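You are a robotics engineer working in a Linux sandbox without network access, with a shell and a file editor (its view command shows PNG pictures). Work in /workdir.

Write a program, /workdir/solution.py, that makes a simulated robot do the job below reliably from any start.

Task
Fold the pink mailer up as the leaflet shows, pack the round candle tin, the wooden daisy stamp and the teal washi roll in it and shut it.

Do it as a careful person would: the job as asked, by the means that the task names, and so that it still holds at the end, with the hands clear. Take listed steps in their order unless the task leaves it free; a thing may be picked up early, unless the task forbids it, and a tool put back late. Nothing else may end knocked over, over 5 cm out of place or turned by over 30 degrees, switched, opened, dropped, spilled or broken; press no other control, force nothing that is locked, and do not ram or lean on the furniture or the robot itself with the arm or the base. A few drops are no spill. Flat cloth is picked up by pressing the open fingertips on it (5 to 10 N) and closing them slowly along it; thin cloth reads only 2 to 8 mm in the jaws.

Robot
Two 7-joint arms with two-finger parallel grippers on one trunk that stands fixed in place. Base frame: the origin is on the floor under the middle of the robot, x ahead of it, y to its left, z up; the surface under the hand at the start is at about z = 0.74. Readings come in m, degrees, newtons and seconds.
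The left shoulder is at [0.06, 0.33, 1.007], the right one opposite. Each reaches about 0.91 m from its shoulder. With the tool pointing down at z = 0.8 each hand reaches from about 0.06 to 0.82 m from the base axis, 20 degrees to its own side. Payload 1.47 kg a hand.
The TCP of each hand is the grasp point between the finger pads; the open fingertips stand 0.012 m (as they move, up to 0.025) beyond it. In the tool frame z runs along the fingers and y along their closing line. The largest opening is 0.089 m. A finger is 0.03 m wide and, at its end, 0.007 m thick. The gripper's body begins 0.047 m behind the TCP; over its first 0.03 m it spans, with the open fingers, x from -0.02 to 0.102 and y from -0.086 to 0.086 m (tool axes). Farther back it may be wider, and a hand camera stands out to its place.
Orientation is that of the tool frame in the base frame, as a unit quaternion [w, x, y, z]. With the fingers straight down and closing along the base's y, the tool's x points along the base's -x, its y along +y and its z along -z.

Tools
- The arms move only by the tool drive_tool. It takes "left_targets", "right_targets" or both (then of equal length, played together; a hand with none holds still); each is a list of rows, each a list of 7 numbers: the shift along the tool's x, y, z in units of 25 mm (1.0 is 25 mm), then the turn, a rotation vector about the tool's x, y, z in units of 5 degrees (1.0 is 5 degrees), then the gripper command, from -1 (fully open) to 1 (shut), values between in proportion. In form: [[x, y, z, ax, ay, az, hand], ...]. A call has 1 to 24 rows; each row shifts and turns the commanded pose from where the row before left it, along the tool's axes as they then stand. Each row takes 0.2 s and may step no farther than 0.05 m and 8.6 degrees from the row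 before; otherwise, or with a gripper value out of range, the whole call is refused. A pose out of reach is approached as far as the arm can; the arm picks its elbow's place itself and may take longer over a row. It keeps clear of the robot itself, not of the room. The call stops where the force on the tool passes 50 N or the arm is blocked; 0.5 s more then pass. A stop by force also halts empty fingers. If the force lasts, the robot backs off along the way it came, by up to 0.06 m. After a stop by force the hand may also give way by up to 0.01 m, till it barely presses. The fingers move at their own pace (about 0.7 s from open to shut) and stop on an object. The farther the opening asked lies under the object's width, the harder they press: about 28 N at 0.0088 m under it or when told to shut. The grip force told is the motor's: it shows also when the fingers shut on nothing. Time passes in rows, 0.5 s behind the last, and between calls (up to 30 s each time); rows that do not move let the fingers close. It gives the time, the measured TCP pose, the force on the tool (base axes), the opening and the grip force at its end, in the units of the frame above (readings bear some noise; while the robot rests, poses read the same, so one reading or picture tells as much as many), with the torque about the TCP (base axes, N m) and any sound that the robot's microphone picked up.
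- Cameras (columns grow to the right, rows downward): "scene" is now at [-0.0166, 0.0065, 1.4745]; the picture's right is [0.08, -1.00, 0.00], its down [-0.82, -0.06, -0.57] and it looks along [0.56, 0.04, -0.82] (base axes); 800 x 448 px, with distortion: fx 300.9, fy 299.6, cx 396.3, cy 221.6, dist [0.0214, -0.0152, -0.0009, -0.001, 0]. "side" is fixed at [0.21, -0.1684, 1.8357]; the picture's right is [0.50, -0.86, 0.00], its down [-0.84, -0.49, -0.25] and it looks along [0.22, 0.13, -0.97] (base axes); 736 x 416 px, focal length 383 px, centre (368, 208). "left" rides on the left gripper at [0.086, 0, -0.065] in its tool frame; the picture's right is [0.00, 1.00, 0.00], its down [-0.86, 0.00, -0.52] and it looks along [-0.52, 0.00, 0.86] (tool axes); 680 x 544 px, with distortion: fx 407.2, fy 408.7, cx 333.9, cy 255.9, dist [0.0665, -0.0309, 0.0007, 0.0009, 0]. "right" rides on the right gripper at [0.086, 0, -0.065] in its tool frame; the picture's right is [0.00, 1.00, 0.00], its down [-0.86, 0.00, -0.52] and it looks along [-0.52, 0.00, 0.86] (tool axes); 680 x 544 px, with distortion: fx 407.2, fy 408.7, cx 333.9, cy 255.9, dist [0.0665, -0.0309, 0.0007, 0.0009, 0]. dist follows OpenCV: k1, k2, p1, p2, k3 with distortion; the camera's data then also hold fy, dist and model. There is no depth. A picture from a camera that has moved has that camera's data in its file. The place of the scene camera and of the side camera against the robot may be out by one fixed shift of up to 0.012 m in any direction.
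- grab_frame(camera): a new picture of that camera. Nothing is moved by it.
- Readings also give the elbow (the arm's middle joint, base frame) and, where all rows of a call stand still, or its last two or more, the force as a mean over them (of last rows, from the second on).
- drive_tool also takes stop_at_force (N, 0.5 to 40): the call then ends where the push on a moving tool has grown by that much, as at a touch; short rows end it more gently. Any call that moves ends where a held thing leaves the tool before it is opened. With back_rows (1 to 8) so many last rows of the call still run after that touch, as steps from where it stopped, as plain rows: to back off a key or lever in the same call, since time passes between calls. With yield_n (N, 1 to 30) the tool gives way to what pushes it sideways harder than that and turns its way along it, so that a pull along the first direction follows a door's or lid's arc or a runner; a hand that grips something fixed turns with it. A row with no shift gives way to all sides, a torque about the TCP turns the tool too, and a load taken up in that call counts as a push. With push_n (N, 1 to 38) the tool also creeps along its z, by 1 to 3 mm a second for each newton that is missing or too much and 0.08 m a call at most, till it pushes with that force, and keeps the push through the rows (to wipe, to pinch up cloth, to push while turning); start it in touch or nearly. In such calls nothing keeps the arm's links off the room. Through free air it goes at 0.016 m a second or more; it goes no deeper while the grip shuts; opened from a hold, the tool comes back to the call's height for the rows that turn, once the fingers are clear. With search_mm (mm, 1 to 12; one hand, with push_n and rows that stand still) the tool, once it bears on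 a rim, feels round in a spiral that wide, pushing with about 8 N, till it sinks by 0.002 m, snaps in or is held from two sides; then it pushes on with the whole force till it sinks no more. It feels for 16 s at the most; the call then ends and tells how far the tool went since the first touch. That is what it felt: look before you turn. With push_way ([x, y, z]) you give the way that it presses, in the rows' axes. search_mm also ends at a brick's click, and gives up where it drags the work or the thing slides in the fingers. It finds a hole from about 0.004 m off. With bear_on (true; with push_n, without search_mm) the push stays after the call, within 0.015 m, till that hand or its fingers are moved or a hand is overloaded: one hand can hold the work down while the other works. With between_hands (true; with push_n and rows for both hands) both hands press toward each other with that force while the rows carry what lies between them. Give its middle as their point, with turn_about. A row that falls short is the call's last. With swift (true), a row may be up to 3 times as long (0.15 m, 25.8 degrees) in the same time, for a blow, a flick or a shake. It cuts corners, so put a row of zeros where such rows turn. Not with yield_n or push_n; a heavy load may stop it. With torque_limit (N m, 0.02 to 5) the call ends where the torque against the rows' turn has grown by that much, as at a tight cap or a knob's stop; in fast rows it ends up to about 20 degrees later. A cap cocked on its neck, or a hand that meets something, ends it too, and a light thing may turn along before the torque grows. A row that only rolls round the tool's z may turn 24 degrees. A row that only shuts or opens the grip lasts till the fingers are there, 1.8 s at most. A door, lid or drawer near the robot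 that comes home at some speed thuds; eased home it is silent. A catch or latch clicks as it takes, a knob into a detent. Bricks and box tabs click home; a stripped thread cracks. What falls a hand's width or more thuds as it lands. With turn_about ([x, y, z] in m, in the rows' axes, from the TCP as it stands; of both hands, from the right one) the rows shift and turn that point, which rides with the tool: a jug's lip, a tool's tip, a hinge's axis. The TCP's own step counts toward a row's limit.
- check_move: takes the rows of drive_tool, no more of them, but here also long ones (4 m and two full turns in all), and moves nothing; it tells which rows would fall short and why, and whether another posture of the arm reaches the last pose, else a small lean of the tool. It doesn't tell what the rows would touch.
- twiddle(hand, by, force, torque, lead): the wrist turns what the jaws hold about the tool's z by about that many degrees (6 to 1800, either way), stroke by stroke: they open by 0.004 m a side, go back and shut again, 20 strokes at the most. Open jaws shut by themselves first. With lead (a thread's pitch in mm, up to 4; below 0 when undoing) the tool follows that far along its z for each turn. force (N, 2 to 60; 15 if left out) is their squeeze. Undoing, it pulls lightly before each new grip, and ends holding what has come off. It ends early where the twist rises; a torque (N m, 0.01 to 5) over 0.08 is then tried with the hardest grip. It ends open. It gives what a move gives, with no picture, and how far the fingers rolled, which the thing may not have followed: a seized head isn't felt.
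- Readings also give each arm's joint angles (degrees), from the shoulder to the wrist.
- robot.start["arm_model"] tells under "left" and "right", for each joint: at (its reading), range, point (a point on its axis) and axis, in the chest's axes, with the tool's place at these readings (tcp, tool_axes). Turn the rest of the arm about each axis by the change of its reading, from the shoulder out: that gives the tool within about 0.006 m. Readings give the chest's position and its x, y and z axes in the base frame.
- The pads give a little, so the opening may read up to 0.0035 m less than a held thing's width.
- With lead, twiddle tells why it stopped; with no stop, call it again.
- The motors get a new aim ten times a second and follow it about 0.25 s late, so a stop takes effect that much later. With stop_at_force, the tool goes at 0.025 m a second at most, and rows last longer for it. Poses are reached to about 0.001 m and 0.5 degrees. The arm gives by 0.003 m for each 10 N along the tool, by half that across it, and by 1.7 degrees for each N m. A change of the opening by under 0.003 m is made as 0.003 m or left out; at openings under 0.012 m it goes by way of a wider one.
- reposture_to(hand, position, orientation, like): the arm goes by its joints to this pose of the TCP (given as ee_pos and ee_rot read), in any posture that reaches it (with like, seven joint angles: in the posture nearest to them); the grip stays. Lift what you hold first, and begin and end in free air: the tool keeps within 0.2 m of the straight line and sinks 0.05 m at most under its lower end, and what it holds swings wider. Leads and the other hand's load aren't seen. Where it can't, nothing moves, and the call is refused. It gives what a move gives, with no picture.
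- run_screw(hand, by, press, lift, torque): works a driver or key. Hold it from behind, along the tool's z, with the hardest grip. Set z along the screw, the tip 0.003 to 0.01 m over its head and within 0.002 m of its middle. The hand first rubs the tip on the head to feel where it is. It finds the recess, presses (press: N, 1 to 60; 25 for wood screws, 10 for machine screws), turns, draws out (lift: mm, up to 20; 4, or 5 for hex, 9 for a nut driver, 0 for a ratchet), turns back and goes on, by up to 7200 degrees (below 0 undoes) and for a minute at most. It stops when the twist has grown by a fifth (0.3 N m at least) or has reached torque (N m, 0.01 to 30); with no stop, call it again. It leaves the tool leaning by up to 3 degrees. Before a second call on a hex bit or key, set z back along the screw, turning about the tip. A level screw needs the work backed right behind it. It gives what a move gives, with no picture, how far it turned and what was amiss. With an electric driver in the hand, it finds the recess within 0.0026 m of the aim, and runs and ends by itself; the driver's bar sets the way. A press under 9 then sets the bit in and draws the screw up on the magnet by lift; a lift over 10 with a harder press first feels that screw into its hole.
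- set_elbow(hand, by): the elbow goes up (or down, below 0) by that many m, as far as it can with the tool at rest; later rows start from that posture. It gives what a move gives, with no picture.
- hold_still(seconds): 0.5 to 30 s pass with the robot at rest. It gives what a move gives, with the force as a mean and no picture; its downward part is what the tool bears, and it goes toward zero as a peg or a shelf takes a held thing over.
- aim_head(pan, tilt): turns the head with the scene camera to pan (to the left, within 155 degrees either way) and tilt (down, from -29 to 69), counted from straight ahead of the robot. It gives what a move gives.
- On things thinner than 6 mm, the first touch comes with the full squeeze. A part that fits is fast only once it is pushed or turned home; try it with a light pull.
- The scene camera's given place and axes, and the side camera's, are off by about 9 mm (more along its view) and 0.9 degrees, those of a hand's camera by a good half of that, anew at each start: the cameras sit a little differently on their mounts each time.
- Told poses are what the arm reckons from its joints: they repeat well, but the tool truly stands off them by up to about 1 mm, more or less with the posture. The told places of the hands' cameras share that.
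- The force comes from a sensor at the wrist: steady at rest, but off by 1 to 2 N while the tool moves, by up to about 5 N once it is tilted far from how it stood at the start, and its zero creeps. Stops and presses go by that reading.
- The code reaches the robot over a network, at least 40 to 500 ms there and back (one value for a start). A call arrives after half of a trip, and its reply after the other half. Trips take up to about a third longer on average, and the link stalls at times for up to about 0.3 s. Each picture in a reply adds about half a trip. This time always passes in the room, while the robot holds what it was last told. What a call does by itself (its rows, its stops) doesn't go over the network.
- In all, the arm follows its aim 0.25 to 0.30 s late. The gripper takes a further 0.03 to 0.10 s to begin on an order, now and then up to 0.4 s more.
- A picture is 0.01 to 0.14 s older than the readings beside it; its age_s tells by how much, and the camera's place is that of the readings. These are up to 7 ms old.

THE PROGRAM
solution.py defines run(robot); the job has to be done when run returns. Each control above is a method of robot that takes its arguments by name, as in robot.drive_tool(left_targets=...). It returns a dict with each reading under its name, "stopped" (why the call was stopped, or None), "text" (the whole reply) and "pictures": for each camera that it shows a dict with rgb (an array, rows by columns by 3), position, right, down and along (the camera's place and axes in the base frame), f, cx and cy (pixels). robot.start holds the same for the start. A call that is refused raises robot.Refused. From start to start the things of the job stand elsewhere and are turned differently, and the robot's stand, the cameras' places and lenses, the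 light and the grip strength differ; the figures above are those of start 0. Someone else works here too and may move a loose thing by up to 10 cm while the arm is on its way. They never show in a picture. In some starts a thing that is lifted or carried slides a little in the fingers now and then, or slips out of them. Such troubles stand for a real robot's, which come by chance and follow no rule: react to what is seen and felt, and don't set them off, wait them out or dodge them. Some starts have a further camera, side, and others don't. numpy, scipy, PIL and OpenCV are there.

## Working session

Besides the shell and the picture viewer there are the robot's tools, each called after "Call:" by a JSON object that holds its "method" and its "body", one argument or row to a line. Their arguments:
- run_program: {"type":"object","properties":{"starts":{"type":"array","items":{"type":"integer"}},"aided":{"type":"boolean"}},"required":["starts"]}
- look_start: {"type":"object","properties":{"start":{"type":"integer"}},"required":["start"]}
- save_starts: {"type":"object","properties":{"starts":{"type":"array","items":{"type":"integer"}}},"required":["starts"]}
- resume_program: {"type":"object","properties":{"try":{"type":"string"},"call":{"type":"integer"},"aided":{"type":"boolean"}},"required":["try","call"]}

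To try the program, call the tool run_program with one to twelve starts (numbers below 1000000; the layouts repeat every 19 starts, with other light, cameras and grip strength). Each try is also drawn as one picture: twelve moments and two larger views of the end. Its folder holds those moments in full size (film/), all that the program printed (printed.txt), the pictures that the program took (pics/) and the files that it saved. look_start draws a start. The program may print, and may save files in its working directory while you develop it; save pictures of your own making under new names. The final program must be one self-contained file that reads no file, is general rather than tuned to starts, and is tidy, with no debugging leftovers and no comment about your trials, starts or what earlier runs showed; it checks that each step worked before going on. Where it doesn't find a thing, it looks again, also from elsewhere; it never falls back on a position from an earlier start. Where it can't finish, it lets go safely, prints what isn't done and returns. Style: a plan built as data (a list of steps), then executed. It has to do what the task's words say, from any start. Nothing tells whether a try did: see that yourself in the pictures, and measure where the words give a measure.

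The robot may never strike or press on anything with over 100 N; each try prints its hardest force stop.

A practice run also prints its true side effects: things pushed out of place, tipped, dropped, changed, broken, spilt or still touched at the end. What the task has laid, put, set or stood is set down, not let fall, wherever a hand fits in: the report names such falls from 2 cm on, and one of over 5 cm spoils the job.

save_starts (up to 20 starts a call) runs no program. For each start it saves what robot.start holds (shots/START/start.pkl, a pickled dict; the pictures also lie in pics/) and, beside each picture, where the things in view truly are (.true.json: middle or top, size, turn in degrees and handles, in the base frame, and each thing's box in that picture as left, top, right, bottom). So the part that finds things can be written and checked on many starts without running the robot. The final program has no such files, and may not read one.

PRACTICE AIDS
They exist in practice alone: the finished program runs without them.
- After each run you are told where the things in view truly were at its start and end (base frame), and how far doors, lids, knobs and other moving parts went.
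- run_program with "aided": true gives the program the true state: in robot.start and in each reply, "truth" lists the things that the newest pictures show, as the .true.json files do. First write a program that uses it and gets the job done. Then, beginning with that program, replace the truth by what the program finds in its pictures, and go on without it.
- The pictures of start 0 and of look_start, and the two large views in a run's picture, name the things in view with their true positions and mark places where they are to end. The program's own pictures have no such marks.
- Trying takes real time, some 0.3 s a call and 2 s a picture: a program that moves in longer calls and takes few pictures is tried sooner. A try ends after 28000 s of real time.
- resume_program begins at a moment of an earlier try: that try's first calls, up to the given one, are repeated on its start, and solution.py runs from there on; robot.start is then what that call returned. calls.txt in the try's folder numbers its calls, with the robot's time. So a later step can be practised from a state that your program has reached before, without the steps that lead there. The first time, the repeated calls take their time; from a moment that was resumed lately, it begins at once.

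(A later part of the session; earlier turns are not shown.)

View /workdir/v/b.png

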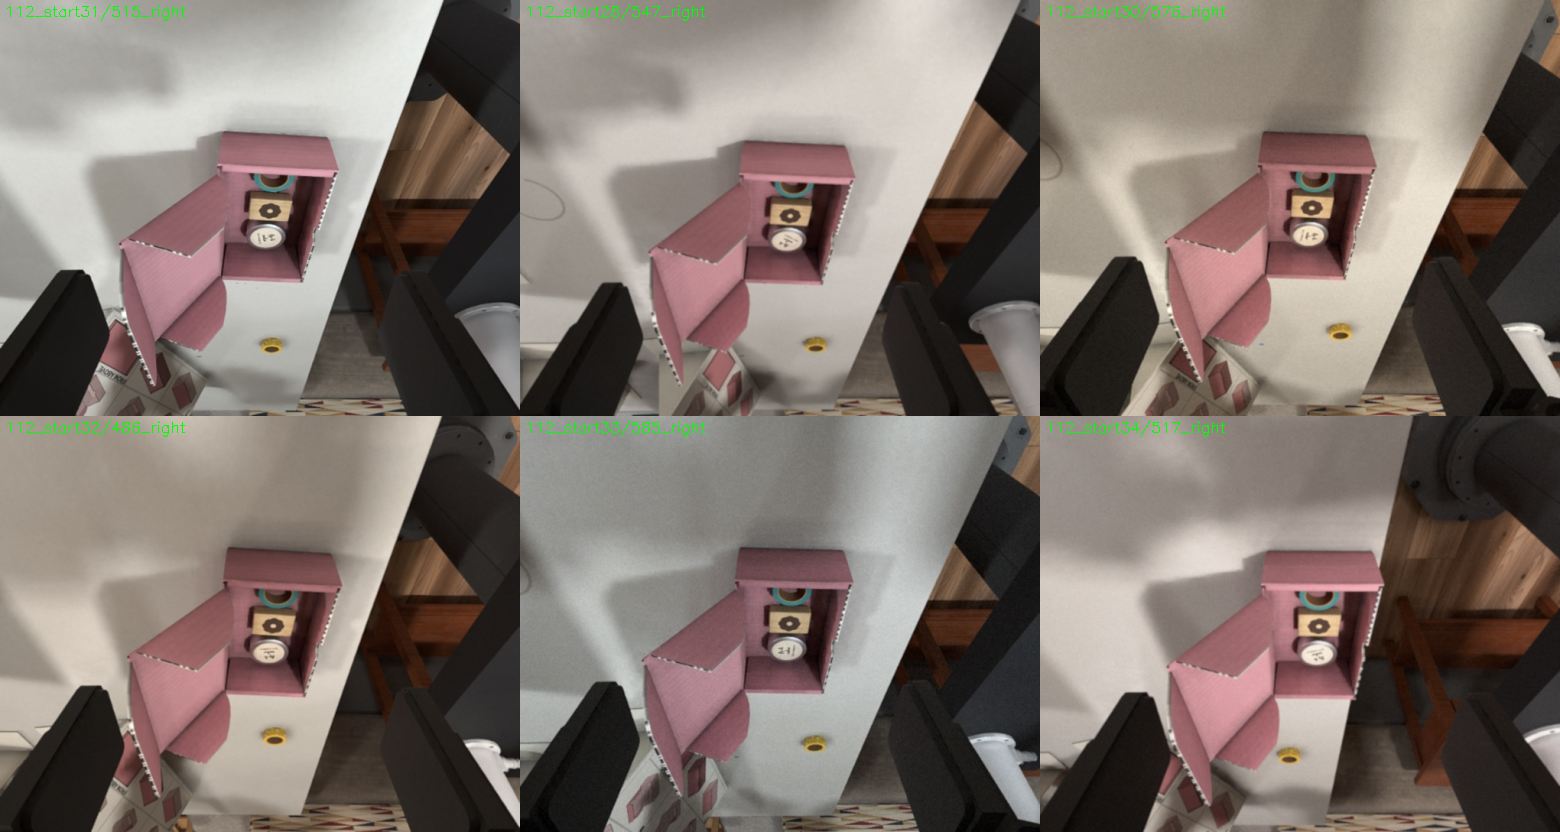

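```bash
cd /workdir; cmp solution.py runs/112_start30/solution.py && echo same; wc -l solution.py; grep -n -i "stop" runs/112_start30/calls.txt | head -40; head -5 runs/112_start30/calls.txt | cut -c1-300
```

```text
same
1708 solution.py
1 2.0 s drive_tool
2 5.5 s reposture_to
3 9.6 s reposture_to
4 10.7 s aim_head
5 10.8 s grab_frame
```

```bash
cd /workdir; ls src; sed -n 1,330p src/a_core.py
```

```text
a_core.py
b_model.py
b_sight.py
b_things.py
c_job.py
d_table.py
dbg.py
e_pack.py
f_fold.py
g_lid.py
h_plan.py
"""Fold the pink mailer, pack the candle tin, the daisy stamp and the teal washi roll in it, and shut it.

A model of the blank is fitted to the pictures to tell where the mailer is and how far each crease is folded.
One hand holds the mailer down while the other folds. PLAN, near the end, lists the steps and their checks.
Lengths are in mm, angles in degrees, forces in N.
"""
import re
from collections import Counter, namedtuple

import cv2
import numpy as np
from scipy.spatial import cKDTree
from scipy.spatial.transform import Rotation

HAND = {1: 'right', -1: 'left'}
TABLE = 740.0
CARD = 2.9
OPEN = 88.7
UP = np.array([0.0, 0.0, 1.0])

Way = namedtuple('Way', 'p R gap')


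class Trouble(Exception):
    """A step did not go as it should."""


class Stopped(Trouble):
    """A move ended early."""


# ---------------------------------------------------------------- geometry

def cos(angle):
    return np.cos(np.radians(angle))


def sin(angle):
    return np.sin(np.radians(angle))


def wrap(angle):
    return (angle + 180.0) % 360.0 - 180.0


def unit(v):
    return np.asarray(v, float) / np.linalg.norm(v)


def turn(axis, angle):
    return Rotation.from_rotvec(unit(axis) * np.radians(angle)).as_matrix()


def turn_between(Ra, Rb):
    """Rotation vector from Ra to Rb, in the axes of Ra."""
    return np.degrees(Rotation.from_matrix(Ra.T @ Rb).as_rotvec())


def span(first, last, step):
    return np.linspace(first, last, int(np.ceil(abs(last - first) / step)) + 1)


def tool_axes(facing, lean=(0, 0)):
    """Fingers down, hand camera toward the bearing 'facing', wrist leaning toward +x and +y."""
    R = turn(UP, facing) @ np.diag([1.0, -1.0, -1.0])
    tilt = np.hypot(*lean)
    return turn([-lean[1], lean[0], 0], tilt) @ R if tilt > 1e-9 else R


def facing_and_lean(R):
    back = -R[:, 2]
    level = np.hypot(back[0], back[1])
    lean = back[:2] / max(level, 1e-9) * np.degrees(np.arctan2(level, back[2]))
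    upright = tool_axes(0, lean).T @ R
    return -np.degrees(np.arctan2(upright[1, 0], upright[0, 0])), lean


def finger_reach(gap):
    """How far the fingertips stand beyond the TCP."""
    return np.interp(gap, [0, 10, 22, 44, 67, 89], [24.4, 25.1, 25.3, 23.9, 19.5, 12.7])


def tip_extent(R, direction, gap=0.0):
    """How far the outline of the fingertips reaches from their middle in a direction."""
    return 15.0 * abs(R[:, 0] @ direction) + (6.5 + gap / 2) * abs(R[:, 1] @ direction)


class Frame:
    """A frame on the table top; with side = -1 its x axis is mirrored."""

    def __init__(self, x, y, yaw, side=1):
        self.x, self.y, self.yaw, self.side = x, y, yaw, side
        self.origin = np.array([x, y, TABLE])
        self.axes = turn(UP, yaw) @ np.diag([side, 1.0, 1.0])

    def mirrored(self, side):
        return Frame(self.x, self.y, self.yaw, side)

    def world(self, point):
        return self.origin + np.asarray(point, float) @ self.axes.T

    def local(self, point):
        return (np.asarray(point, float) - self.origin) @ self.axes

    def way(self, point, facing=0, lean=(0, 0), gap=0.0, on=(0, 0, 0)):
        """The pose that puts the spot 'on' (tool axes, from the middle of the fingertips) at point."""
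        R = tool_axes(facing, lean)
        tcp = np.asarray(point, float) - R @ (np.asarray(on, float) + [0, 0, finger_reach(gap)])
        return Way(self.world(tcp), self.axes @ R @ np.diag([1.0, self.side, 1.0]), gap)


def shifted(way, by, gap=None):
    return Way(way.p + by, way.R, way.gap if gap is None else gap)


def glide(side, start, goal, parts=4):
    """Poses on the way to goal that roll that side's wrist the way that keeps it inside its range."""
    ends = []
    for way in (start, goal):
        facing, lean = facing_and_lean(way.R)
        ends.append(np.r_[way.p, side * (wrap(side * facing - 30) + 30), lean])
    between = [ends[0] + (ends[1] - ends[0]) * t for t in np.linspace(0, 1, parts + 1)[1:]]
    return [Way(v[:3], tool_axes(v[3], v[4:]), goal.gap) for v in between]


# ---------------------------------------------------------------- arms

class Arm:
    """Kinematics and give of one arm."""
    REST = np.array([30.0, 15, 0, 100, 0, 70, 20])
    JOINT_STIFFNESS = np.array([450.0, 1200, 2000, 720, 700, 1500, 1e5]) * 1000

    def __init__(self, start, hand):
        model = start['arm_model'][hand]
        chest, axes = np.array(start['chest position']), np.array(start['chest axes'])
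        self.at = np.array(model['at'])
        self.low, self.high = np.array(model['range']).T
        self.points = (np.array(model['point']) @ axes + chest) * 1000
        self.axes = np.array([unit(a) for a in np.array(model['axis']) @ axes])
        self.tcp = (np.array(model['tcp']) @ axes + chest) * 1000
        u, _, v = np.linalg.svd((np.array(model['tool_axes']) @ axes).T)
        self.R = u @ v

    def forward(self, joints):
        turns = Rotation.from_rotvec(self.axes * np.radians(joints - self.at)[:, None]).as_matrix()
        R, t = np.eye(3), np.zeros(3)
        points, axes = np.empty((7, 3)), np.empty((7, 3))
        for i in range(7):
            points[i], axes[i] = R @ self.points[i] + t, R @ self.axes[i]
            R = R @ turns[i]
            t = points[i] - R @ self.points[i]
        return R @ self.tcp + t, R @ self.R, points, axes

    def solve(self, way, roll):
        """Joint angles for a pose, near the resting posture with the wrist rolled so, and the miss."""
        rest = np.r_[self.REST[:6], roll]
        joints = rest.copy()
        for i in range(50):
            p, R, points, axes = self.forward(joints)
            miss = np.r_[way.p - p, 300 * np.radians(R @ turn_between(R, way.R))]
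            J = np.vstack([np.cross(axes, p - points).T, 300 * axes.T])
            inverse = J.T @ np.linalg.inv(J @ J.T + 100 * np.eye(6))
            step = inverse @ miss
            if i < 40:
                pull = 0.3 * np.radians(rest - joints) * [1, 1, 1, 0.3, 0.5, 0.3, 0.1]
                step += pull - inverse @ (J @ pull)
            step *= min(1.0, 0.35 / max(np.abs(step).max(), 1e-9))
            joints = np.clip(joints + np.degrees(step), self.low + 1, self.high - 1)
        return joints, np.linalg.norm(miss)

    def limbs(self, joints, gap):
        """Balls that fill the hand and the arm: rows of x, y, z and radius."""
        p, R, points, axes = self.forward(joints)
        end, half = finger_reach(gap), gap / 2
        hand = [(-40, 0, -104, 22), (92, 0, -83, 22), (62, 0, -108, 12), (0, 0, -180, 44), (0, 0, -225, 50)]
        for way in (1, -1):
            hand += [(x, way * (half + 3 + back / 9), end - back, 5 + back / 9)
                     for x in (-11, 0, 11) for back in (4, 12, 21, 31, 42)]
            hand += [(x, way * (half + 15), end - 52, 14) for x in (-6, 6)]
            hand += [(0, way * (38 + 0.39 * gap), -45 - 0.2 * gap, 18), (0, way * 24, -76, 32),
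                     (0, way * 24, -105, 32), (0, way * 12, -140, 40)]
        hand = np.array(hand, float)
        arm = [(*(points[5] + way * 30 * axes[5]), 55) for way in (1, -1)]
        for first, last, radius in ((5, 3, 62), (3, 1, 75)):
            arm += [(*(points[first] + t * (points[last] - points[first])), radius) for t in np.linspace(0, 1, 9)]
        return np.vstack([np.c_[p + hand[:, :3] @ R.T, hand[:, 3]], arm])

    def give(self, joints):
        """mm that the fingertips yield for each N on them."""
        p, R, points, axes = self.forward(joints)
        J = np.cross(axes, p + 24 * R[:, 2] - points).T
        return J / self.JOINT_STIFFNESS @ J.T + R * [0.18, 0.18, 0.3] @ R.T


class Rig:
    """The robot, driven by poses; hands are named by their side, 1 right and -1 left."""

    def __init__(self, robot):
        self.robot, self.last = robot, robot.start
        self.arm = {side: Arm(robot.start, hand) for side, hand in HAND.items()}
        self.aim = {side: self.pose(side) for side in HAND}
        self.zero = {side: np.zeros(3) for side in HAND}
        self.bearing = set()
        self.heard = ''

    def reading(self, side, name):
        return np.array(self.last[HAND[side] + '_' + name])

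    def pose(self, side):
        w, x, y, z = self.reading(side, 'ee_rot')
        R = Rotation.from_quat([x, y, z, w]).as_matrix()
        return Way(self.reading(side, 'ee_pos') * 1000, R, self.opening(side))

    def opening(self, side):
        return float(self.reading(side, 'finger_gap')) * 1000

    def joints(self, side):
        return self.reading(side, 'joint angles')

    def force(self, side):
        return self.reading(side, 'wrist_force') - self.zero[side]

    def give(self, side):
        return self.arm[side].give(self.joints(side))

    def limbs(self):
        return np.vstack([self.arm[side].limbs(self.joints(side), self.opening(side)) for side in HAND])

    def settle(self, side):
        """In free air: take the measured pose as the aim, and the force reading as zero."""
        self.aim[side] = self.pose(side)._replace(gap=self.aim[side].gap)
        self.zero[side] = self.reading(side, 'wrist_force')

    def rows_for(self, ways, step, swing):
        """Rows of drive_tool from the aims through the poses, and for each row the pose that it makes for."""
        rows, bound_for, aim = {side: [] for side in ways}, [], dict(self.aim)
        for k in range(max(len(path) for path in ways.values())):
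            legs = {side: (aim[side], path[min(k, len(path) - 1)]) for side, path in ways.items()}
            count = max(max(np.linalg.norm(b.p - a.p) / step, np.linalg.norm(turn_between(a.R, b.R)) / swing)
                        for a, b in legs.values())
            count = max(1, int(np.ceil(count - 1e-6)))
            bound_for += [k] * count
            for side, (a, b) in legs.items():
                spin, R = turn_between(a.R, b.R) / count, a.R
                grip = np.clip(1 - 2 * b.gap / OPEN, -1, 1)
                for _ in range(count):
                    rows[side].append([float(v) for v in (*(R.T @ (b.p - a.p) / count / 25), *(spin / 5), grip)])
                    R = R @ Rotation.from_rotvec(np.radians(spin)).as_matrix()
                aim[side] = b
        return rows, bound_for

    def drive(self, ways, step=40.0, swing=8.0, carrying=False, **options):
        """Play the poses of one or both hands, at most step mm and swing degrees a row."""
        rows, bound_for = self.rows_for(ways, step, swing)
        for first in range(0, len(bound_for), 24):
            targets = {HAND[side] + '_targets': r[first:first + 24] for side, r in rows.items()}
            self.last = self.robot.drive_tool(**targets, **options)
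            self.heard += self.last['text']
            why = self.last['stopped'] or ('out of reach' if 'out of reach' in self.last['text'] else None)
            if why:
                for side in set(ways) | (set(HAND) - self.bearing):
                    gap = ways[side][min(bound_for[first], len(ways[side]) - 1)].gap if side in ways else None
                    self.aim[side] = self.pose(side)._replace(gap=self.aim[side].gap if gap is None else gap)
                if 'left the tool' not in why:
                    raise Stopped(why)
                if carrying:
                    raise Trouble('it slipped from the fingers')
                row = re.search(r'row (\d+)', why)
                k = bound_for[min(first + int(row[1]), len(bound_for)) - 1] if row else bound_for[first]
                return self.drive({side: path[min(k, len(path) - 1):] for side, path in ways.items()}, step, swing)
        for side, path in ways.items():
            self.aim[side] = path[-1]

    def feel(self, side, way, force, step=4.0, **options):
        """Go toward a pose till something is met; tells whether it was."""
        try:
            self.move(side, way, step=step, stop_at_force=force, **options)
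        except Stopped:
            return True
        return False

    def mind(self, side, most):
        if np.linalg.norm(self.force(side)) > most:
            raise Trouble('the card resists more than it should')

    def move(self, side, *path, **options):
        self.drive({side: list(path)}, **options)

    def nudge(self, side, by, gap=None, **options):
        self.move(side, shifted(self.aim[side], np.asarray(by, float), gap), **options)

    def travel(self, goals, height=150.0):
        """Through free air: up to a height of the TCP over the table, across, and down to the goals."""
        paths = {}
        for side, goal in goals.items():
            self.settle(side)
            up, over = (shifted(way, UP * max(0.0, TABLE + height - way.p[2])) for way in (self.aim[side], goal))
            paths[side] = [self.drawn_in(side, way) for way in (up, *glide(side, up, over))] + [goal]
        self.drive(paths)
        for side in goals:
            self.settle(side)

    def posture(self, side, way):
        """The resting posture for a pose, and by how much it misses it."""
        facing, _ = facing_and_lean(way.R)
        return self.arm[side].solve(way, 20 - (wrap(side * facing - 30) + 30))

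    def unwind(self, side, goal):
        """Go to goal by the joints, into the resting posture."""
        joints, _ = self.posture(side, goal)
        x, y, z, w = Rotation.from_matrix(goal.R).as_quat()
        self.last = self.robot.reposture_to(hand=HAND[side], position=(goal.p / 1000).tolist(),
                                            orientation=[float(w), float(x), float(y), float(z)],
                                            like=joints.tolist())
        self.settle(side)

    def press(self, side, spot, force):
        """From just above, bear on a spot so that the fingers feel this force, and keep bearing."""
        self.move(side, shifted(spot, 5 * UP), step=10)
        self.settle(side)
        self.bearing.add(side)
        self.move(side, shifted(spot, -self.give(side) @ force * 0.9), step=4)
        self.nudge(side, -self.give(side) @ (force - self.force(side)), step=3)
        if abs(self.force(side)[2] - force[2]) > 0.4 * force[2]:
            raise Trouble('the holding hand does not bear as it should')
        push = min(float(self.reading(side, 'wrist_force') @ unit(force)), 38.0)
        self.nudge(side, 0, push_n=push, push_way=(-unit(force) @ spot.R).tolist(), bear_on=True)

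    def insist(self, side, way, first, most):
        """Press down to a pose against a load of first to most N, making up for the give of the arm."""
```

Call:
{"method": "run_program", "body": {
  "starts": [35,36,37,39,40,42]
}}

```text
start 35: the program ran to its end; ended at 942 s after 519 calls; force stops 1, the hardest at 50 N; side effects: none; picture: runs/113_start35/film.png
truly, at the start (base frame, m): pink mailer middle [0.554, 0.228, 0.741], turned 167.0 degrees; round candle tin middle [0.346, -0.069, 0.751], turned -93.0 degrees; pink mailer inside top [0.553, 0.224, 0.743], turned 167.0 degrees; wooden daisy stamp middle [0.499, 0.418, 0.749], turned 177.0 degrees; washi roll middle [0.433, -0.118, 0.748], turned -134.0 degrees; washi roll middle [0.42, 0.46, 0.748], turned 0.0 degrees; pink mailer right front ear middle [0.456, 0.336, 0.741], turned to -0.0 degrees (shut 90.0, open 0.0); pink mailer tuck flap middle [0.499, -0.016, 0.741], turned to -0.0 degrees (shut 90.0, open 0.0); pink mailer front wall middle [0.573, 0.311, 0.741], turned to 0.0 degrees (shut 90.0, open 0.0); pink mailer lid middle [0.517, 0.063, 0.741], turned to -0.0 degrees (shut 90.0, open 0.0); pink mailer right lid wing middle [0.411, 0.086, 0.741], turned to 0.0 degrees (shut 90.0, open 0.0); pink mailer right outer wall middle [0.43, 0.256, 0.741], turned to -0.0 degrees (shut 90.0, open 0.0); pink mailer right wall top middle [0.398, 0.263, 0.741], turned to 0.0 degrees (shut 90.0, open 0.0); pink mailer right inner wall middle [0.367, 0.27, 0.741], turned to 0.0 degrees (shut 90.0, open 0.0); leaflet middle [0.723, 0.582, 0.873], turned -86.0 degrees; pink mailer back wall middle [0.535, 0.145, 0.741], turned to -0.0 degrees (shut 90.0, open 0.0)
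truly, at the end (base frame, m): pink mailer middle [0.496, 0.018, 0.741], turned -88.0 degrees; round candle tin middle [0.359, -0.293, 0.751], turned -95.0 degrees; pink mailer inside top [0.5, 0.018, 0.743], turned -88.0 degrees; wooden daisy stamp middle [0.499, 0.418, 0.749], turned 177.0 degrees; washi roll middle [0.454, -0.293, 0.748], turned -135.0 degrees; pink mailer left lid wing middle [0.585, 0.128, 0.844], turned to 0.1 degrees (shut 90.0, open 0.0); pink mailer right lid wing middle [0.591, -0.088, 0.844], turned to 1.1 degrees (shut 90.0, open 0.0); pink mailer right inner wall middle [0.499, -0.093, 0.805], turned to 67.7 degrees (shut 90.0, open 0.0); pink mailer right wall top middle [0.499, -0.118, 0.789], turned to 36.8 degrees (shut 90.0, open 0.0); pink mailer tuck flap middle [0.636, 0.022, 0.908], turned to 0.0 degrees (shut 90.0, open 0.0); pink mailer right outer wall middle [0.499, -0.099, 0.764], turned to 49.3 degrees (shut 90.0, open 0.0); pink mailer left back ear middle [0.526, 0.115, 0.77], turned to 86.1 degrees (shut 90.0, open 0.0); pink mailer right back ear middle [0.531, -0.079, 0.77], turned to 84.3 degrees (shut 90.0, open 0.0); pink mailer right front ear middle [0.465, -0.081, 0.771], turned to 83.5 degrees (shut 90.0, open 0.0); pink mailer left front ear middle [0.46, 0.114, 0.771], turned to 84.7 degrees (shut 90.0, open 0.0); pink mailer lid middle [0.588, 0.02, 0.843], turned to -34.2 degrees (shut 90.0, open 0.0)
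truly, parts that move: pink mailer right front ear turns from 90 (shut) to 0 (open) degrees: -0 at the start, -74.4 to 157.2 on the way, 83.5 at the end; pink mailer tuck flap turns from 90 (shut) to 0 (open) degrees: -0 at the start, -0 to -0 on the way, 0 at the end; pink mailer front wall turns from 90 (shut) to 0 (open) degrees: 0 at the start, 0 to 160.1 on the way, 86.5 at the end; pink mailer lid turns from 90 (shut) to 0 (open) degrees: -0 at the start, -65 to 8.8 on the way, -34.2 at the end; pink mailer right lid wing turns from 90 (shut) to 0 (open) degrees: 0 at the start, 0 to 1.4 on the way, 1.1 at the end; pink mailer right outer wall turns from 90 (shut) to 0 (open) degrees: -0 at the start, -0 to 90.4 on the way, 49.3 at the end; pink mailer right wall top turns from 90 (shut) to 0 (open) degrees: 0 at the start, 0 to 92.4 on the way, 36.8 at the end; pink mailer right inner wall turns from 90 (shut) to 0 (open) degrees: 0 at the start, 0 to 118.2 on the way, 67.7 at the end
slide the blank to the table's edge: the fingers did not close on the round candle tin
slide the blank to the table's edge: not so yet
crease the right side: not so yet
fold and lock the right side: not so yet
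fold and lock the right side: stopped in row 1 (left hand): the force on the tool passed its limit at 50 N (the readings are from after the stop); the commanded pose is now the measured one
fold and lock the right side: not so yet
fold and lock the right side: not so yet
fold and lock the right side: not so yet
Not done: fold and lock the right side; crease the left side; fold and lock the left side; fold the right wing; fold the left wing; fold the tuck flap; pack the round candle tin; pack the wooden daisy stamp; pack the teal washi roll; shut the lid

start 36: the program ran to its end; ended at 948 s after 491 calls; force stops 0; side effects: none; picture: runs/113_start36/film.png
truly, at the start (base frame, m): pink mailer middle [0.531, 0.037, 0.741], turned -119.0 degrees; round candle tin middle [0.56, -0.204, 0.751], turned -55.0 degrees; pink mailer inside top [0.534, 0.035, 0.743], turned -119.0 degrees; wooden daisy stamp middle [0.602, 0.332, 0.749], turned -109.0 degrees; washi roll middle [0.527, -0.382, 0.748], turned -171.0 degrees; pink mailer left front ear middle [0.515, 0.183, 0.741], turned to -0.0 degrees (shut 90.0, open 0.0); pink mailer right inner wall middle [0.437, -0.13, 0.741], turned to 0.0 degrees (shut 90.0, open 0.0); pink mailer front wall middle [0.456, 0.078, 0.741], turned to 0.0 degrees (shut 90.0, open 0.0); pink mailer right wall top middle [0.453, -0.103, 0.741], turned to 0.0 degrees (shut 90.0, open 0.0); washi roll middle [0.52, 0.31, 0.748], turned 0.0 degrees; pink mailer right outer wall middle [0.468, -0.074, 0.741], turned to -0.0 degrees (shut 90.0, open 0.0); pink mailer left outer wall middle [0.593, 0.148, 0.741], turned to -0.0 degrees (shut 90.0, open 0.0); pink mailer right back ear middle [0.546, -0.109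, 0.741], turned to 0.0 degrees (shut 90.0, open 0.0); pink mailer left wall top middle [0.608, 0.176, 0.741], turned to 0.0 degrees (shut 90.0, open 0.0); pink mailer right front ear middle [0.399, -0.027, 0.741], turned to -0.0 degrees (shut 90.0, open 0.0); pink mailer left inner wall middle [0.624, 0.204, 0.741], turned to 0.0 degrees (shut 90.0, open 0.0)
truly, at the end (base frame, m): pink mailer middle [0.492, -0.042, 0.741], turned -90.0 degrees; round candle tin middle [0.489, 0.009, 0.754], turned -84.0 degrees; pink mailer inside top [0.496, -0.042, 0.743], turned -90.0 degrees; wooden daisy stamp middle [0.488, -0.041, 0.752], turned -1.0 degrees; washi roll middle [0.489, -0.093, 0.751], turned 144.0 degrees; pink mailer right wall top middle [0.491, -0.137, 0.799], turned to 93.6 degrees (shut 90.0, open 0.0); pink mailer left wall top middle [0.492, 0.054, 0.8], turned to 90.0 degrees (shut 90.0, open 0.0); pink mailer right lid wing middle [0.492, -0.129, 0.776], turned to 89.8 degrees (shut 90.0, open 0.0); pink mailer right outer wall middle [0.491, -0.14, 0.771], turned to 89.5 degrees (shut 90.0, open 0.0); pink mailer right back ear middle [0.522, -0.137, 0.769], turned to 89.5 degrees (shut 90.0, open 0.0); pink mailer left lid wing middle [0.492, 0.046, 0.776], turned to 89.7 degrees (shut 90.0, open 0.0); pink mailer left outer wall middle [0.492, 0.057, 0.771], turned to 89.5 degrees (shut 90.0, open 0.0); pink mailer right inner wall middle [0.491, -0.133, 0.771], turned to 85.6 degrees (shut 90.0, open 0.0); pink mailer left back ear middle [0.523, 0.053, 0.769], turned to 89.5 degrees (shut 90.0, open 0.0); pink mailer left inner wall middle [0.492, 0.05, 0.771], turned to 89.3 degrees (shut 90.0, open 0.0); pink mailer right front ear middle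 [0.459, -0.137, 0.77], turned to 89.5 degrees (shut 90.0, open 0.0)
truly, parts that move: pink mailer left front ear turns from 90 (shut) to 0 (open) degrees: -0 at the start, -75.9 to 155.5 on the way, 89.5 at the end; pink mailer right inner wall turns from 90 (shut) to 0 (open) degrees: 0 at the start, 0 to 109.5 on the way, 85.6 at the end; pink mailer front wall turns from 90 (shut) to 0 (open) degrees: 0 at the start, 0 to 160.6 on the way, 89.2 at the end; pink mailer right wall top turns from 90 (shut) to 0 (open) degrees: 0 at the start, 0 to 98.4 on the way, 93.6 at the end; pink mailer right outer wall turns from 90 (shut) to 0 (open) degrees: -0 at the start, -0 to 90.6 on the way, 89.5 at the end; pink mailer left outer wall turns from 90 (shut) to 0 (open) degrees: -0 at the start, -0 to 90.4 on the way, 89.5 at the end; pink mailer right back ear turns from 90 (shut) to 0 (open) degrees: 0 at the start, -66.8 to 159.4 on the way, 89.5 at the end; pink mailer left wall top turns from 90 (shut) to 0 (open) degrees: 0 at the start, 0 to 98.3 on the way, 90 at the end
The mailer is packed and shut.

start 37: the program ran to its end; ended at 917 s after 541 calls; force stops 0; side effects: none; picture: runs/113_start37/film.png
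truly, at the start (base frame, m): pink mailer middle [0.597, -0.046, 0.741], turned -116.0 degrees; round candle tin middle [0.756, -0.336, 0.751], turned -131.0 degrees; pink mailer inside top [0.601, -0.048, 0.743], turned -116.0 degrees; wooden daisy stamp middle [0.677, 0.263, 0.749], turned 68.0 degrees; washi roll middle [0.611, -0.254, 0.748], turned 4.0 degrees; pink mailer left front ear middle [0.575, 0.098, 0.741], turned to -0.0 degrees (shut 90.0, open 0.0); pink mailer front wall middle [0.521, -0.009, 0.741], turned to 0.0 degrees (shut 90.0, open 0.0); pink mailer right inner wall middle [0.512, -0.218, 0.741], turned to 0.0 degrees (shut 90.0, open 0.0); washi roll middle [0.57, 0.26, 0.748], turned 0.0 degrees; pink mailer right wall top middle [0.526, -0.19, 0.741], turned to 0.0 degrees (shut 90.0, open 0.0); pink mailer left outer wall middle [0.654, 0.068, 0.741], turned to -0.0 degrees (shut 90.0, open 0.0); pink mailer left wall top middle [0.668, 0.097, 0.741], turned to 0.0 degrees (shut 90.0, open 0.0); pink mailer right front ear middle [0.469, -0.116, 0.741], turned to -0.0 degrees (shut 90.0, open 0.0); pink mailer right outer wall middle [0.541, -0.161, 0.741], turned to -0.0 degrees (shut 90.0, open 0.0); pink mailer left inner wall middle [0.682, 0.126, 0.741], turned to 0.0 degrees (shut 90.0, open 0.0); pink mailer right back ear middle [0.619, -0.191, 0.741], turned to 0.0 degrees (shut 90.0, open 0.0)
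truly, at the end (base frame, m): pink mailer middle [0.526, -0.069, 0.741], turned -91.0 degrees; round candle tin middle [0.524, -0.018, 0.754], turned -147.0 degrees; pink mailer inside top [0.53, -0.069, 0.743], turned -91.0 degrees; wooden daisy stamp middle [0.522, -0.07, 0.752], turned 179.0 degrees; washi roll middle [0.521, -0.12, 0.751], turned -12.0 degrees; pink mailer right wall top middle [0.525, -0.164, 0.799], turned to 91.3 degrees (shut 90.0, open 0.0); pink mailer left wall top middle [0.528, 0.026, 0.799], turned to 93.6 degrees (shut 90.0, open 0.0); pink mailer right lid wing middle [0.525, -0.156, 0.776], turned to 88.9 degrees (shut 90.0, open 0.0); pink mailer left lid wing middle [0.528, 0.018, 0.776], turned to 89.2 degrees (shut 90.0, open 0.0); pink mailer right outer wall middle [0.525, -0.168, 0.771], turned to 89.5 degrees (shut 90.0, open 0.0); pink mailer left outer wall middle [0.528, 0.029, 0.771], turned to 89.5 degrees (shut 90.0, open 0.0); pink mailer right back ear middle [0.556, -0.165, 0.769], turned to 89.5 degrees (shut 90.0, open 0.0); pink mailer right inner wall middle [0.525, -0.16, 0.771], turned to 88.0 degrees (shut 90.0, open 0.0); pink mailer left back ear middle [0.559, 0.026, 0.769], turned to 89.5 degrees (shut 90.0, open 0.0); pink mailer left inner wall middle [0.528, 0.022, 0.771], turned to 85.7 degrees (shut 90.0, open 0.0); pink mailer left front ear middle [0.496, 0.026, 0.77], turned to 89.5 degrees (shut 90.0, open 0.0)
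truly, parts that move: pink mailer left front ear turns from 90 (shut) to 0 (open) degrees: -0 at the start, -72.4 to 159.9 on the way, 89.5 at the end; pink mailer front wall turns from 90 (shut) to 0 (open) degrees: 0 at the start, 0 to 159.6 on the way, 89.2 at the end; pink mailer right inner wall turns from 90 (shut) to 0 (open) degrees: 0 at the start, 0 to 110.2 on the way, 88 at the end; pink mailer right wall top turns from 90 (shut) to 0 (open) degrees: 0 at the start, 0 to 96.7 on the way, 91.3 at the end; pink mailer left outer wall turns from 90 (shut) to 0 (open) degrees: -0 at the start, -0 to 90.4 on the way, 89.5 at the end; pink mailer left wall top turns from 90 (shut) to 0 (open) degrees: 0 at the start, 0 to 99.4 on the way, 93.6 at the end; pink mailer right front ear turns from 90 (shut) to 0 (open) degrees: -0 at the start, -72.4 to 155.2 on the way, 89.5 at the end; pink mailer right outer wall turns from 90 (shut) to 0 (open) degrees: -0 at the start, -0 to 90.4 on the way, 89.5 at the end
fold in the right front ear: not so yet
The mailer is packed and shut.

start 39: the program ran to its end; ended at 934 s after 520 calls; force stops 0; side effects: none; picture: runs/113_start39/film.png
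truly, at the start (base frame, m): pink mailer middle [0.515, 0.097, 0.741], turned -101.0 degrees; round candle tin middle [0.401, -0.287, 0.751], turned -136.0 degrees; pink mailer inside top [0.519, 0.096, 0.743], turned -101.0 degrees; wooden daisy stamp middle [0.546, 0.38, 0.749], turned 160.0 degrees; washi roll middle [0.575, -0.146, 0.748], turned 87.0 degrees; pink mailer left front ear middle [0.456, 0.23, 0.741], turned to -0.0 degrees (shut 90.0, open 0.0); pink mailer front wall middle [0.432, 0.113, 0.741], turned to 0.0 degrees (shut 90.0, open 0.0); pink mailer right front ear middle [0.41, -0.005, 0.741], turned to -0.0 degrees (shut 90.0, open 0.0); pink mailer right inner wall middle [0.478, -0.091, 0.741], turned to 0.0 degrees (shut 90.0, open 0.0); pink mailer right wall top middle [0.484, -0.06, 0.741], turned to 0.0 degrees (shut 90.0, open 0.0); pink mailer right outer wall middle [0.491, -0.028, 0.741], turned to -0.0 degrees (shut 90.0, open 0.0); pink mailer left outer wall middle [0.54, 0.222, 0.741], turned to -0.0 degrees (shut 90.0, open 0.0); pink mailer left wall top middle [0.546, 0.254, 0.741], turned to 0.0 degrees (shut 90.0, open 0.0); pink mailer left inner wall middle [0.552, 0.285, 0.741], turned to 0.0 degrees (shut 90.0, open 0.0); washi roll middle [0.47, 0.36, 0.748], turned 0.0 degrees; pink mailer right back ear middle [0.575, -0.037, 0.741], turned to 0.0 degrees (shut 90.0, open 0.0)
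truly, at the end (base frame, m): pink mailer middle [0.494, 0.0, 0.741], turned -90.0 degrees; round candle tin middle [0.491, 0.048, 0.754], turned -151.0 degrees; pink mailer inside top [0.498, 0.0, 0.743], turned -90.0 degrees; wooden daisy stamp middle [0.491, -0.001, 0.752], turned 180.0 degrees; washi roll middle [0.491, -0.054, 0.751], turned 71.0 degrees; pink mailer right wall top middle [0.494, -0.096, 0.799], turned to 91.1 degrees (shut 90.0, open 0.0); pink mailer left wall top middle [0.494, 0.095, 0.799], turned to 92.5 degrees (shut 90.0, open 0.0); pink mailer right lid wing middle [0.494, -0.088, 0.776], turned to 88.9 degrees (shut 90.0, open 0.0); pink mailer left lid wing middle [0.495, 0.087, 0.776], turned to 89.2 degrees (shut 90.0, open 0.0); pink mailer left outer wall middle [0.494, 0.098, 0.771], turned to 89.5 degrees (shut 90.0, open 0.0); pink mailer right outer wall middle [0.494, -0.099, 0.771], turned to 89.5 degrees (shut 90.0, open 0.0); pink mailer right back ear middle [0.525, -0.096, 0.769], turned to 89.5 degrees (shut 90.0, open 0.0); pink mailer left back ear middle [0.525, 0.095, 0.769], turned to 89.5 degrees (shut 90.0, open 0.0); pink mailer right inner wall middle [0.494, -0.092, 0.771], turned to 88.2 degrees (shut 90.0, open 0.0); pink mailer left inner wall middle [0.494, 0.091, 0.771], turned to 86.8 degrees (shut 90.0, open 0.0); pink mailer left front ear middle [0.462, 0.095, 0.77], turned to 89.5 degrees (shut 90.0, open 0.0)
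truly, parts that move: pink mailer left front ear turns from 90 (shut) to 0 (open) degrees: -0 at the start, -76.6 to 160.4 on the way, 89.5 at the end; pink mailer front wall turns from 90 (shut) to 0 (open) degrees: 0 at the start, 0 to 160.9 on the way, 89.2 at the end; pink mailer right front ear turns from 90 (shut) to 0 (open) degrees: -0 at the start, -76.6 to 156.9 on the way, 89.5 at the end; pink mailer right inner wall turns from 90 (shut) to 0 (open) degrees: 0 at the start, 0 to 109.8 on the way, 88.2 at the end; pink mailer right wall top turns from 90 (shut) to 0 (open) degrees: 0 at the start, 0 to 95.8 on the way, 91.1 at the end; pink mailer right outer wall turns from 90 (shut) to 0 (open) degrees: -0 at the start, -0 to 90.4 on the way, 89.5 at the end; pink mailer left outer wall turns from 90 (shut) to 0 (open) degrees: -0 at the start, -0 to 90.4 on the way, 89.5 at the end; pink mailer left wall top turns from 90 (shut) to 0 (open) degrees: 0 at the start, 0 to 99 on the way, 92.5 at the end
crease the left side: not so yet
The mailer is packed and shut.

start 40: the program ran to its end; ended at 938 s after 574 calls; force stops 0; side effects: none; picture: runs/113_start40/film.png
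truly, at the start (base frame, m): pink mailer middle [0.568, 0.226, 0.741], turned -72.0 degrees; round candle tin middle [0.714, -0.148, 0.751], turned -16.0 degrees; pink mailer inside top [0.571, 0.228, 0.743], turned -72.0 degrees; wooden daisy stamp middle [0.685, 0.548, 0.749], turned 164.0 degrees; washi roll middle [0.531, -0.097, 0.748], turned -130.0 degrees; pink mailer left front ear middle [0.451, 0.315, 0.741], turned to -0.0 degrees (shut 90.0, open 0.0); pink mailer front wall middle [0.486, 0.201, 0.741], turned to 0.0 degrees (shut 90.0, open 0.0); pink mailer left outer wall middle [0.529, 0.348, 0.741], turned to -0.0 degrees (shut 90.0, open 0.0); pink mailer left wall top middle [0.519, 0.379, 0.741], turned to 0.0 degrees (shut 90.0, open 0.0); pink mailer right front ear middle [0.524, 0.087, 0.741], turned to -0.0 degrees (shut 90.0, open 0.0); pink mailer left inner wall middle [0.51, 0.409, 0.741], turned to 0.0 degrees (shut 90.0, open 0.0); pink mailer right inner wall middle [0.626, 0.044, 0.741], turned to 0.0 degrees (shut 90.0, open 0.0); pink mailer right wall top middle [0.616, 0.074, 0.741], turned to 0.0 degrees (shut 90.0, open 0.0); pink mailer right outer wall middle [0.606, 0.105, 0.741], turned to -0.0 degrees (shut 90.0, open 0.0); pink mailer left back ear middle [0.612, 0.366, 0.741], turned to 0.0 degrees (shut 90.0, open 0.0); washi roll middle [0.57, 0.46, 0.748], turned 0.0 degrees
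truly, at the end (base frame, m): pink mailer middle [0.539, 0.018, 0.741], turned -90.0 degrees; round candle tin middle [0.535, 0.066, 0.754], turned -92.0 degrees; wooden daisy stamp middle [0.535, 0.02, 0.752], turned 179.0 degrees; washi roll middle [0.535, -0.034, 0.751], turned -152.0 degrees; pink mailer right wall top middle [0.539, -0.077, 0.799], turned to 92.2 degrees (shut 90.0, open 0.0); pink mailer left wall top middle [0.539, 0.113, 0.799], turned to 92.6 degrees (shut 90.0, open 0.0); pink mailer right lid wing middle [0.539, -0.069, 0.776], turned to 88.9 degrees (shut 90.0, open 0.0); pink mailer right outer wall middle [0.539, -0.08, 0.771], turned to 89.5 degrees (shut 90.0, open 0.0); pink mailer left lid wing middle [0.539, 0.106, 0.776], turned to 89.1 degrees (shut 90.0, open 0.0); pink mailer left outer wall middle [0.539, 0.117, 0.771], turned to 89.5 degrees (shut 90.0, open 0.0); pink mailer right back ear middle [0.57, -0.077, 0.769], turned to 89.5 degrees (shut 90.0, open 0.0); pink mailer right inner wall middle [0.539, -0.073, 0.771], turned to 87.1 degrees (shut 90.0, open 0.0); pink mailer left back ear middle [0.57, 0.113, 0.769], turned to 89.5 degrees (shut 90.0, open 0.0); pink mailer left inner wall middle [0.539, 0.11, 0.771], turned to 86.7 degrees (shut 90.0, open 0.0); pink mailer right front ear middle [0.507, -0.077, 0.77], turned to 89.5 degrees (shut 90.0, open 0.0); pink mailer left front ear middle [0.507, 0.113, 0.77], turned to 89.5 degrees (shut 90.0, open 0.0)
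truly, parts that move: pink mailer left front ear turns from 90 (shut) to 0 (open) degrees: -0 at the start, -71.2 to 156.5 on the way, 89.5 at the end; pink mailer front wall turns from 90 (shut) to 0 (open) degrees: 0 at the start, 0 to 159.1 on the way, 89.2 at the end; pink mailer left outer wall turns from 90 (shut) to 0 (open) degrees: -0 at the start, -0 to 90.4 on the way, 89.5 at the end; pink mailer left wall top turns from 90 (shut) to 0 (open) degrees: 0 at the start, 0 to 99.3 on the way, 92.6 at the end; pink mailer right front ear turns from 90 (shut) to 0 (open) degrees: -0 at the start, -71.2 to 157.4 on the way, 89.5 at the end; pink mailer left inner wall turns from 90 (shut) to 0 (open) degrees: 0 at the start, 0 to 108.1 on the way, 86.7 at the end; pink mailer right inner wall turns from 90 (shut) to 0 (open) degrees: 0 at the start, 0 to 109.9 on the way, 87.1 at the end; pink mailer right wall top turns from 90 (shut) to 0 (open) degrees: 0 at the start, 0 to 98.4 on the way, 92.2 at the end
pack the teal washi roll: the fingers did not close on the teal washi roll
pack the teal washi roll: not so yet
The mailer is packed and shut.

start 42: the program ran to its end; ended at 1159 s after 549 calls; force stops 0; side effects: none; picture: runs/113_start42/film.png
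truly, at the start (base frame, m): pink mailer middle [0.635, 0.1, 0.741], turned 151.0 degrees; round candle tin middle [0.426, -0.18, 0.751], turned 122.0 degrees; pink mailer inside top [0.633, 0.097, 0.743], turned 151.0 degrees; wooden daisy stamp middle [0.605, 0.437, 0.749], turned -54.0 degrees; washi roll middle [0.596, -0.3, 0.748], turned -70.0 degrees; washi roll middle [0.47, 0.41, 0.748], turned 0.0 degrees; pink mailer right front ear middle [0.572, 0.232, 0.741], turned to -0.0 degrees (shut 90.0, open 0.0); pink mailer tuck flap middle [0.512, -0.117, 0.741], turned to -0.0 degrees (shut 90.0, open 0.0); pink mailer right inner wall middle [0.468, 0.194, 0.741], turned to 0.0 degrees (shut 90.0, open 0.0); pink mailer right wall top middle [0.496, 0.179, 0.741], turned to 0.0 degrees (shut 90.0, open 0.0); pink mailer right outer wall middle [0.524, 0.163, 0.741], turned to -0.0 degrees (shut 90.0, open 0.0); pink mailer lid middle [0.552, -0.047, 0.741], turned to -0.0 degrees (shut 90.0, open 0.0); pink mailer right lid wing middle [0.457, 0.005, 0.741], turned to 0.0 degrees (shut 90.0, open 0.0); pink mailer front wall middle [0.677, 0.175, 0.741], turned to 0.0 degrees (shut 90.0, open 0.0); pink mailer left lid wing middle [0.646, -0.101, 0.741], turned to 0.0 degrees (shut 90.0, open 0.0); pink mailer right back ear middle [0.489, 0.086, 0.741], turned to 0.0 degrees (shut 90.0, open 0.0)
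truly, at the end (base frame, m): pink mailer middle [0.489, 0.001, 0.741], turned -90.0 degrees; round candle tin middle [0.485, 0.051, 0.754], turned 62.0 degrees; pink mailer inside top [0.493, 0.001, 0.743], turned -90.0 degrees; wooden daisy stamp middle [0.485, 0.001, 0.752], turned 0.0 degrees; washi roll middle [0.486, -0.051, 0.751], turned -112.0 degrees; pink mailer right wall top middle [0.489, -0.094, 0.799], turned to 93.1 degrees (shut 90.0, open 0.0); pink mailer left wall top middle [0.489, 0.096, 0.799], turned to 92.2 degrees (shut 90.0, open 0.0); pink mailer right lid wing middle [0.49, -0.086, 0.776], turned to 90.4 degrees (shut 90.0, open 0.0); pink mailer right outer wall middle [0.489, -0.097, 0.771], turned to 89.5 degrees (shut 90.0, open 0.0); pink mailer left lid wing middle [0.489, 0.088, 0.776], turned to 90.2 degrees (shut 90.0, open 0.0); pink mailer left outer wall middle [0.489, 0.1, 0.771], turned to 89.5 degrees (shut 90.0, open 0.0); pink mailer right back ear middle [0.52, -0.094, 0.769], turned to 89.5 degrees (shut 90.0, open 0.0); pink mailer right inner wall middle [0.489, -0.09, 0.771], turned to 86.2 degrees (shut 90.0, open 0.0); pink mailer left back ear middle [0.52, 0.096, 0.769], turned to 89.5 degrees (shut 90.0, open 0.0); pink mailer left inner wall middle [0.489, 0.093, 0.771], turned to 87.1 degrees (shut 90.0, open 0.0); pink mailer right front ear middle [0.458, -0.094, 0.77], turned to 89.5 degrees (shut 90.0, open 0.0)
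truly, parts that move: pink mailer right front ear turns from 90 (shut) to 0 (open) degrees: -0 at the start, -75.7 to 158.3 on the way, 89.5 at the end; pink mailer tuck flap turns from 90 (shut) to 0 (open) degrees: -0 at the start, -0 to 109.3 on the way, 88.4 at the end; pink mailer right inner wall turns from 90 (shut) to 0 (open) degrees: 0 at the start, 0 to 99.2 on the way, 86.2 at the end; pink mailer right wall top turns from 90 (shut) to 0 (open) degrees: 0 at the start, 0 to 99.1 on the way, 93.1 at the end; pink mailer right outer wall turns from 90 (shut) to 0 (open) degrees: -0 at the start, -0 to 90.4 on the way, 89.5 at the end; pink mailer lid turns from 90 (shut) to 0 (open) degrees: -0 at the start, -66.4 to 91.1 on the way, 91.1 at the end; pink mailer right lid wing turns from 90 (shut) to 0 (open) degrees: 0 at the start, 0 to 172 on the way, 90.4 at the end; pink mailer front wall turns from 90 (shut) to 0 (open) degrees: 0 at the start, 0 to 160.6 on the way, 89.2 at the end
pack the teal washi roll: it slipped from the fingers
pack the teal washi roll: not so yet
The mailer is packed and shut.
```

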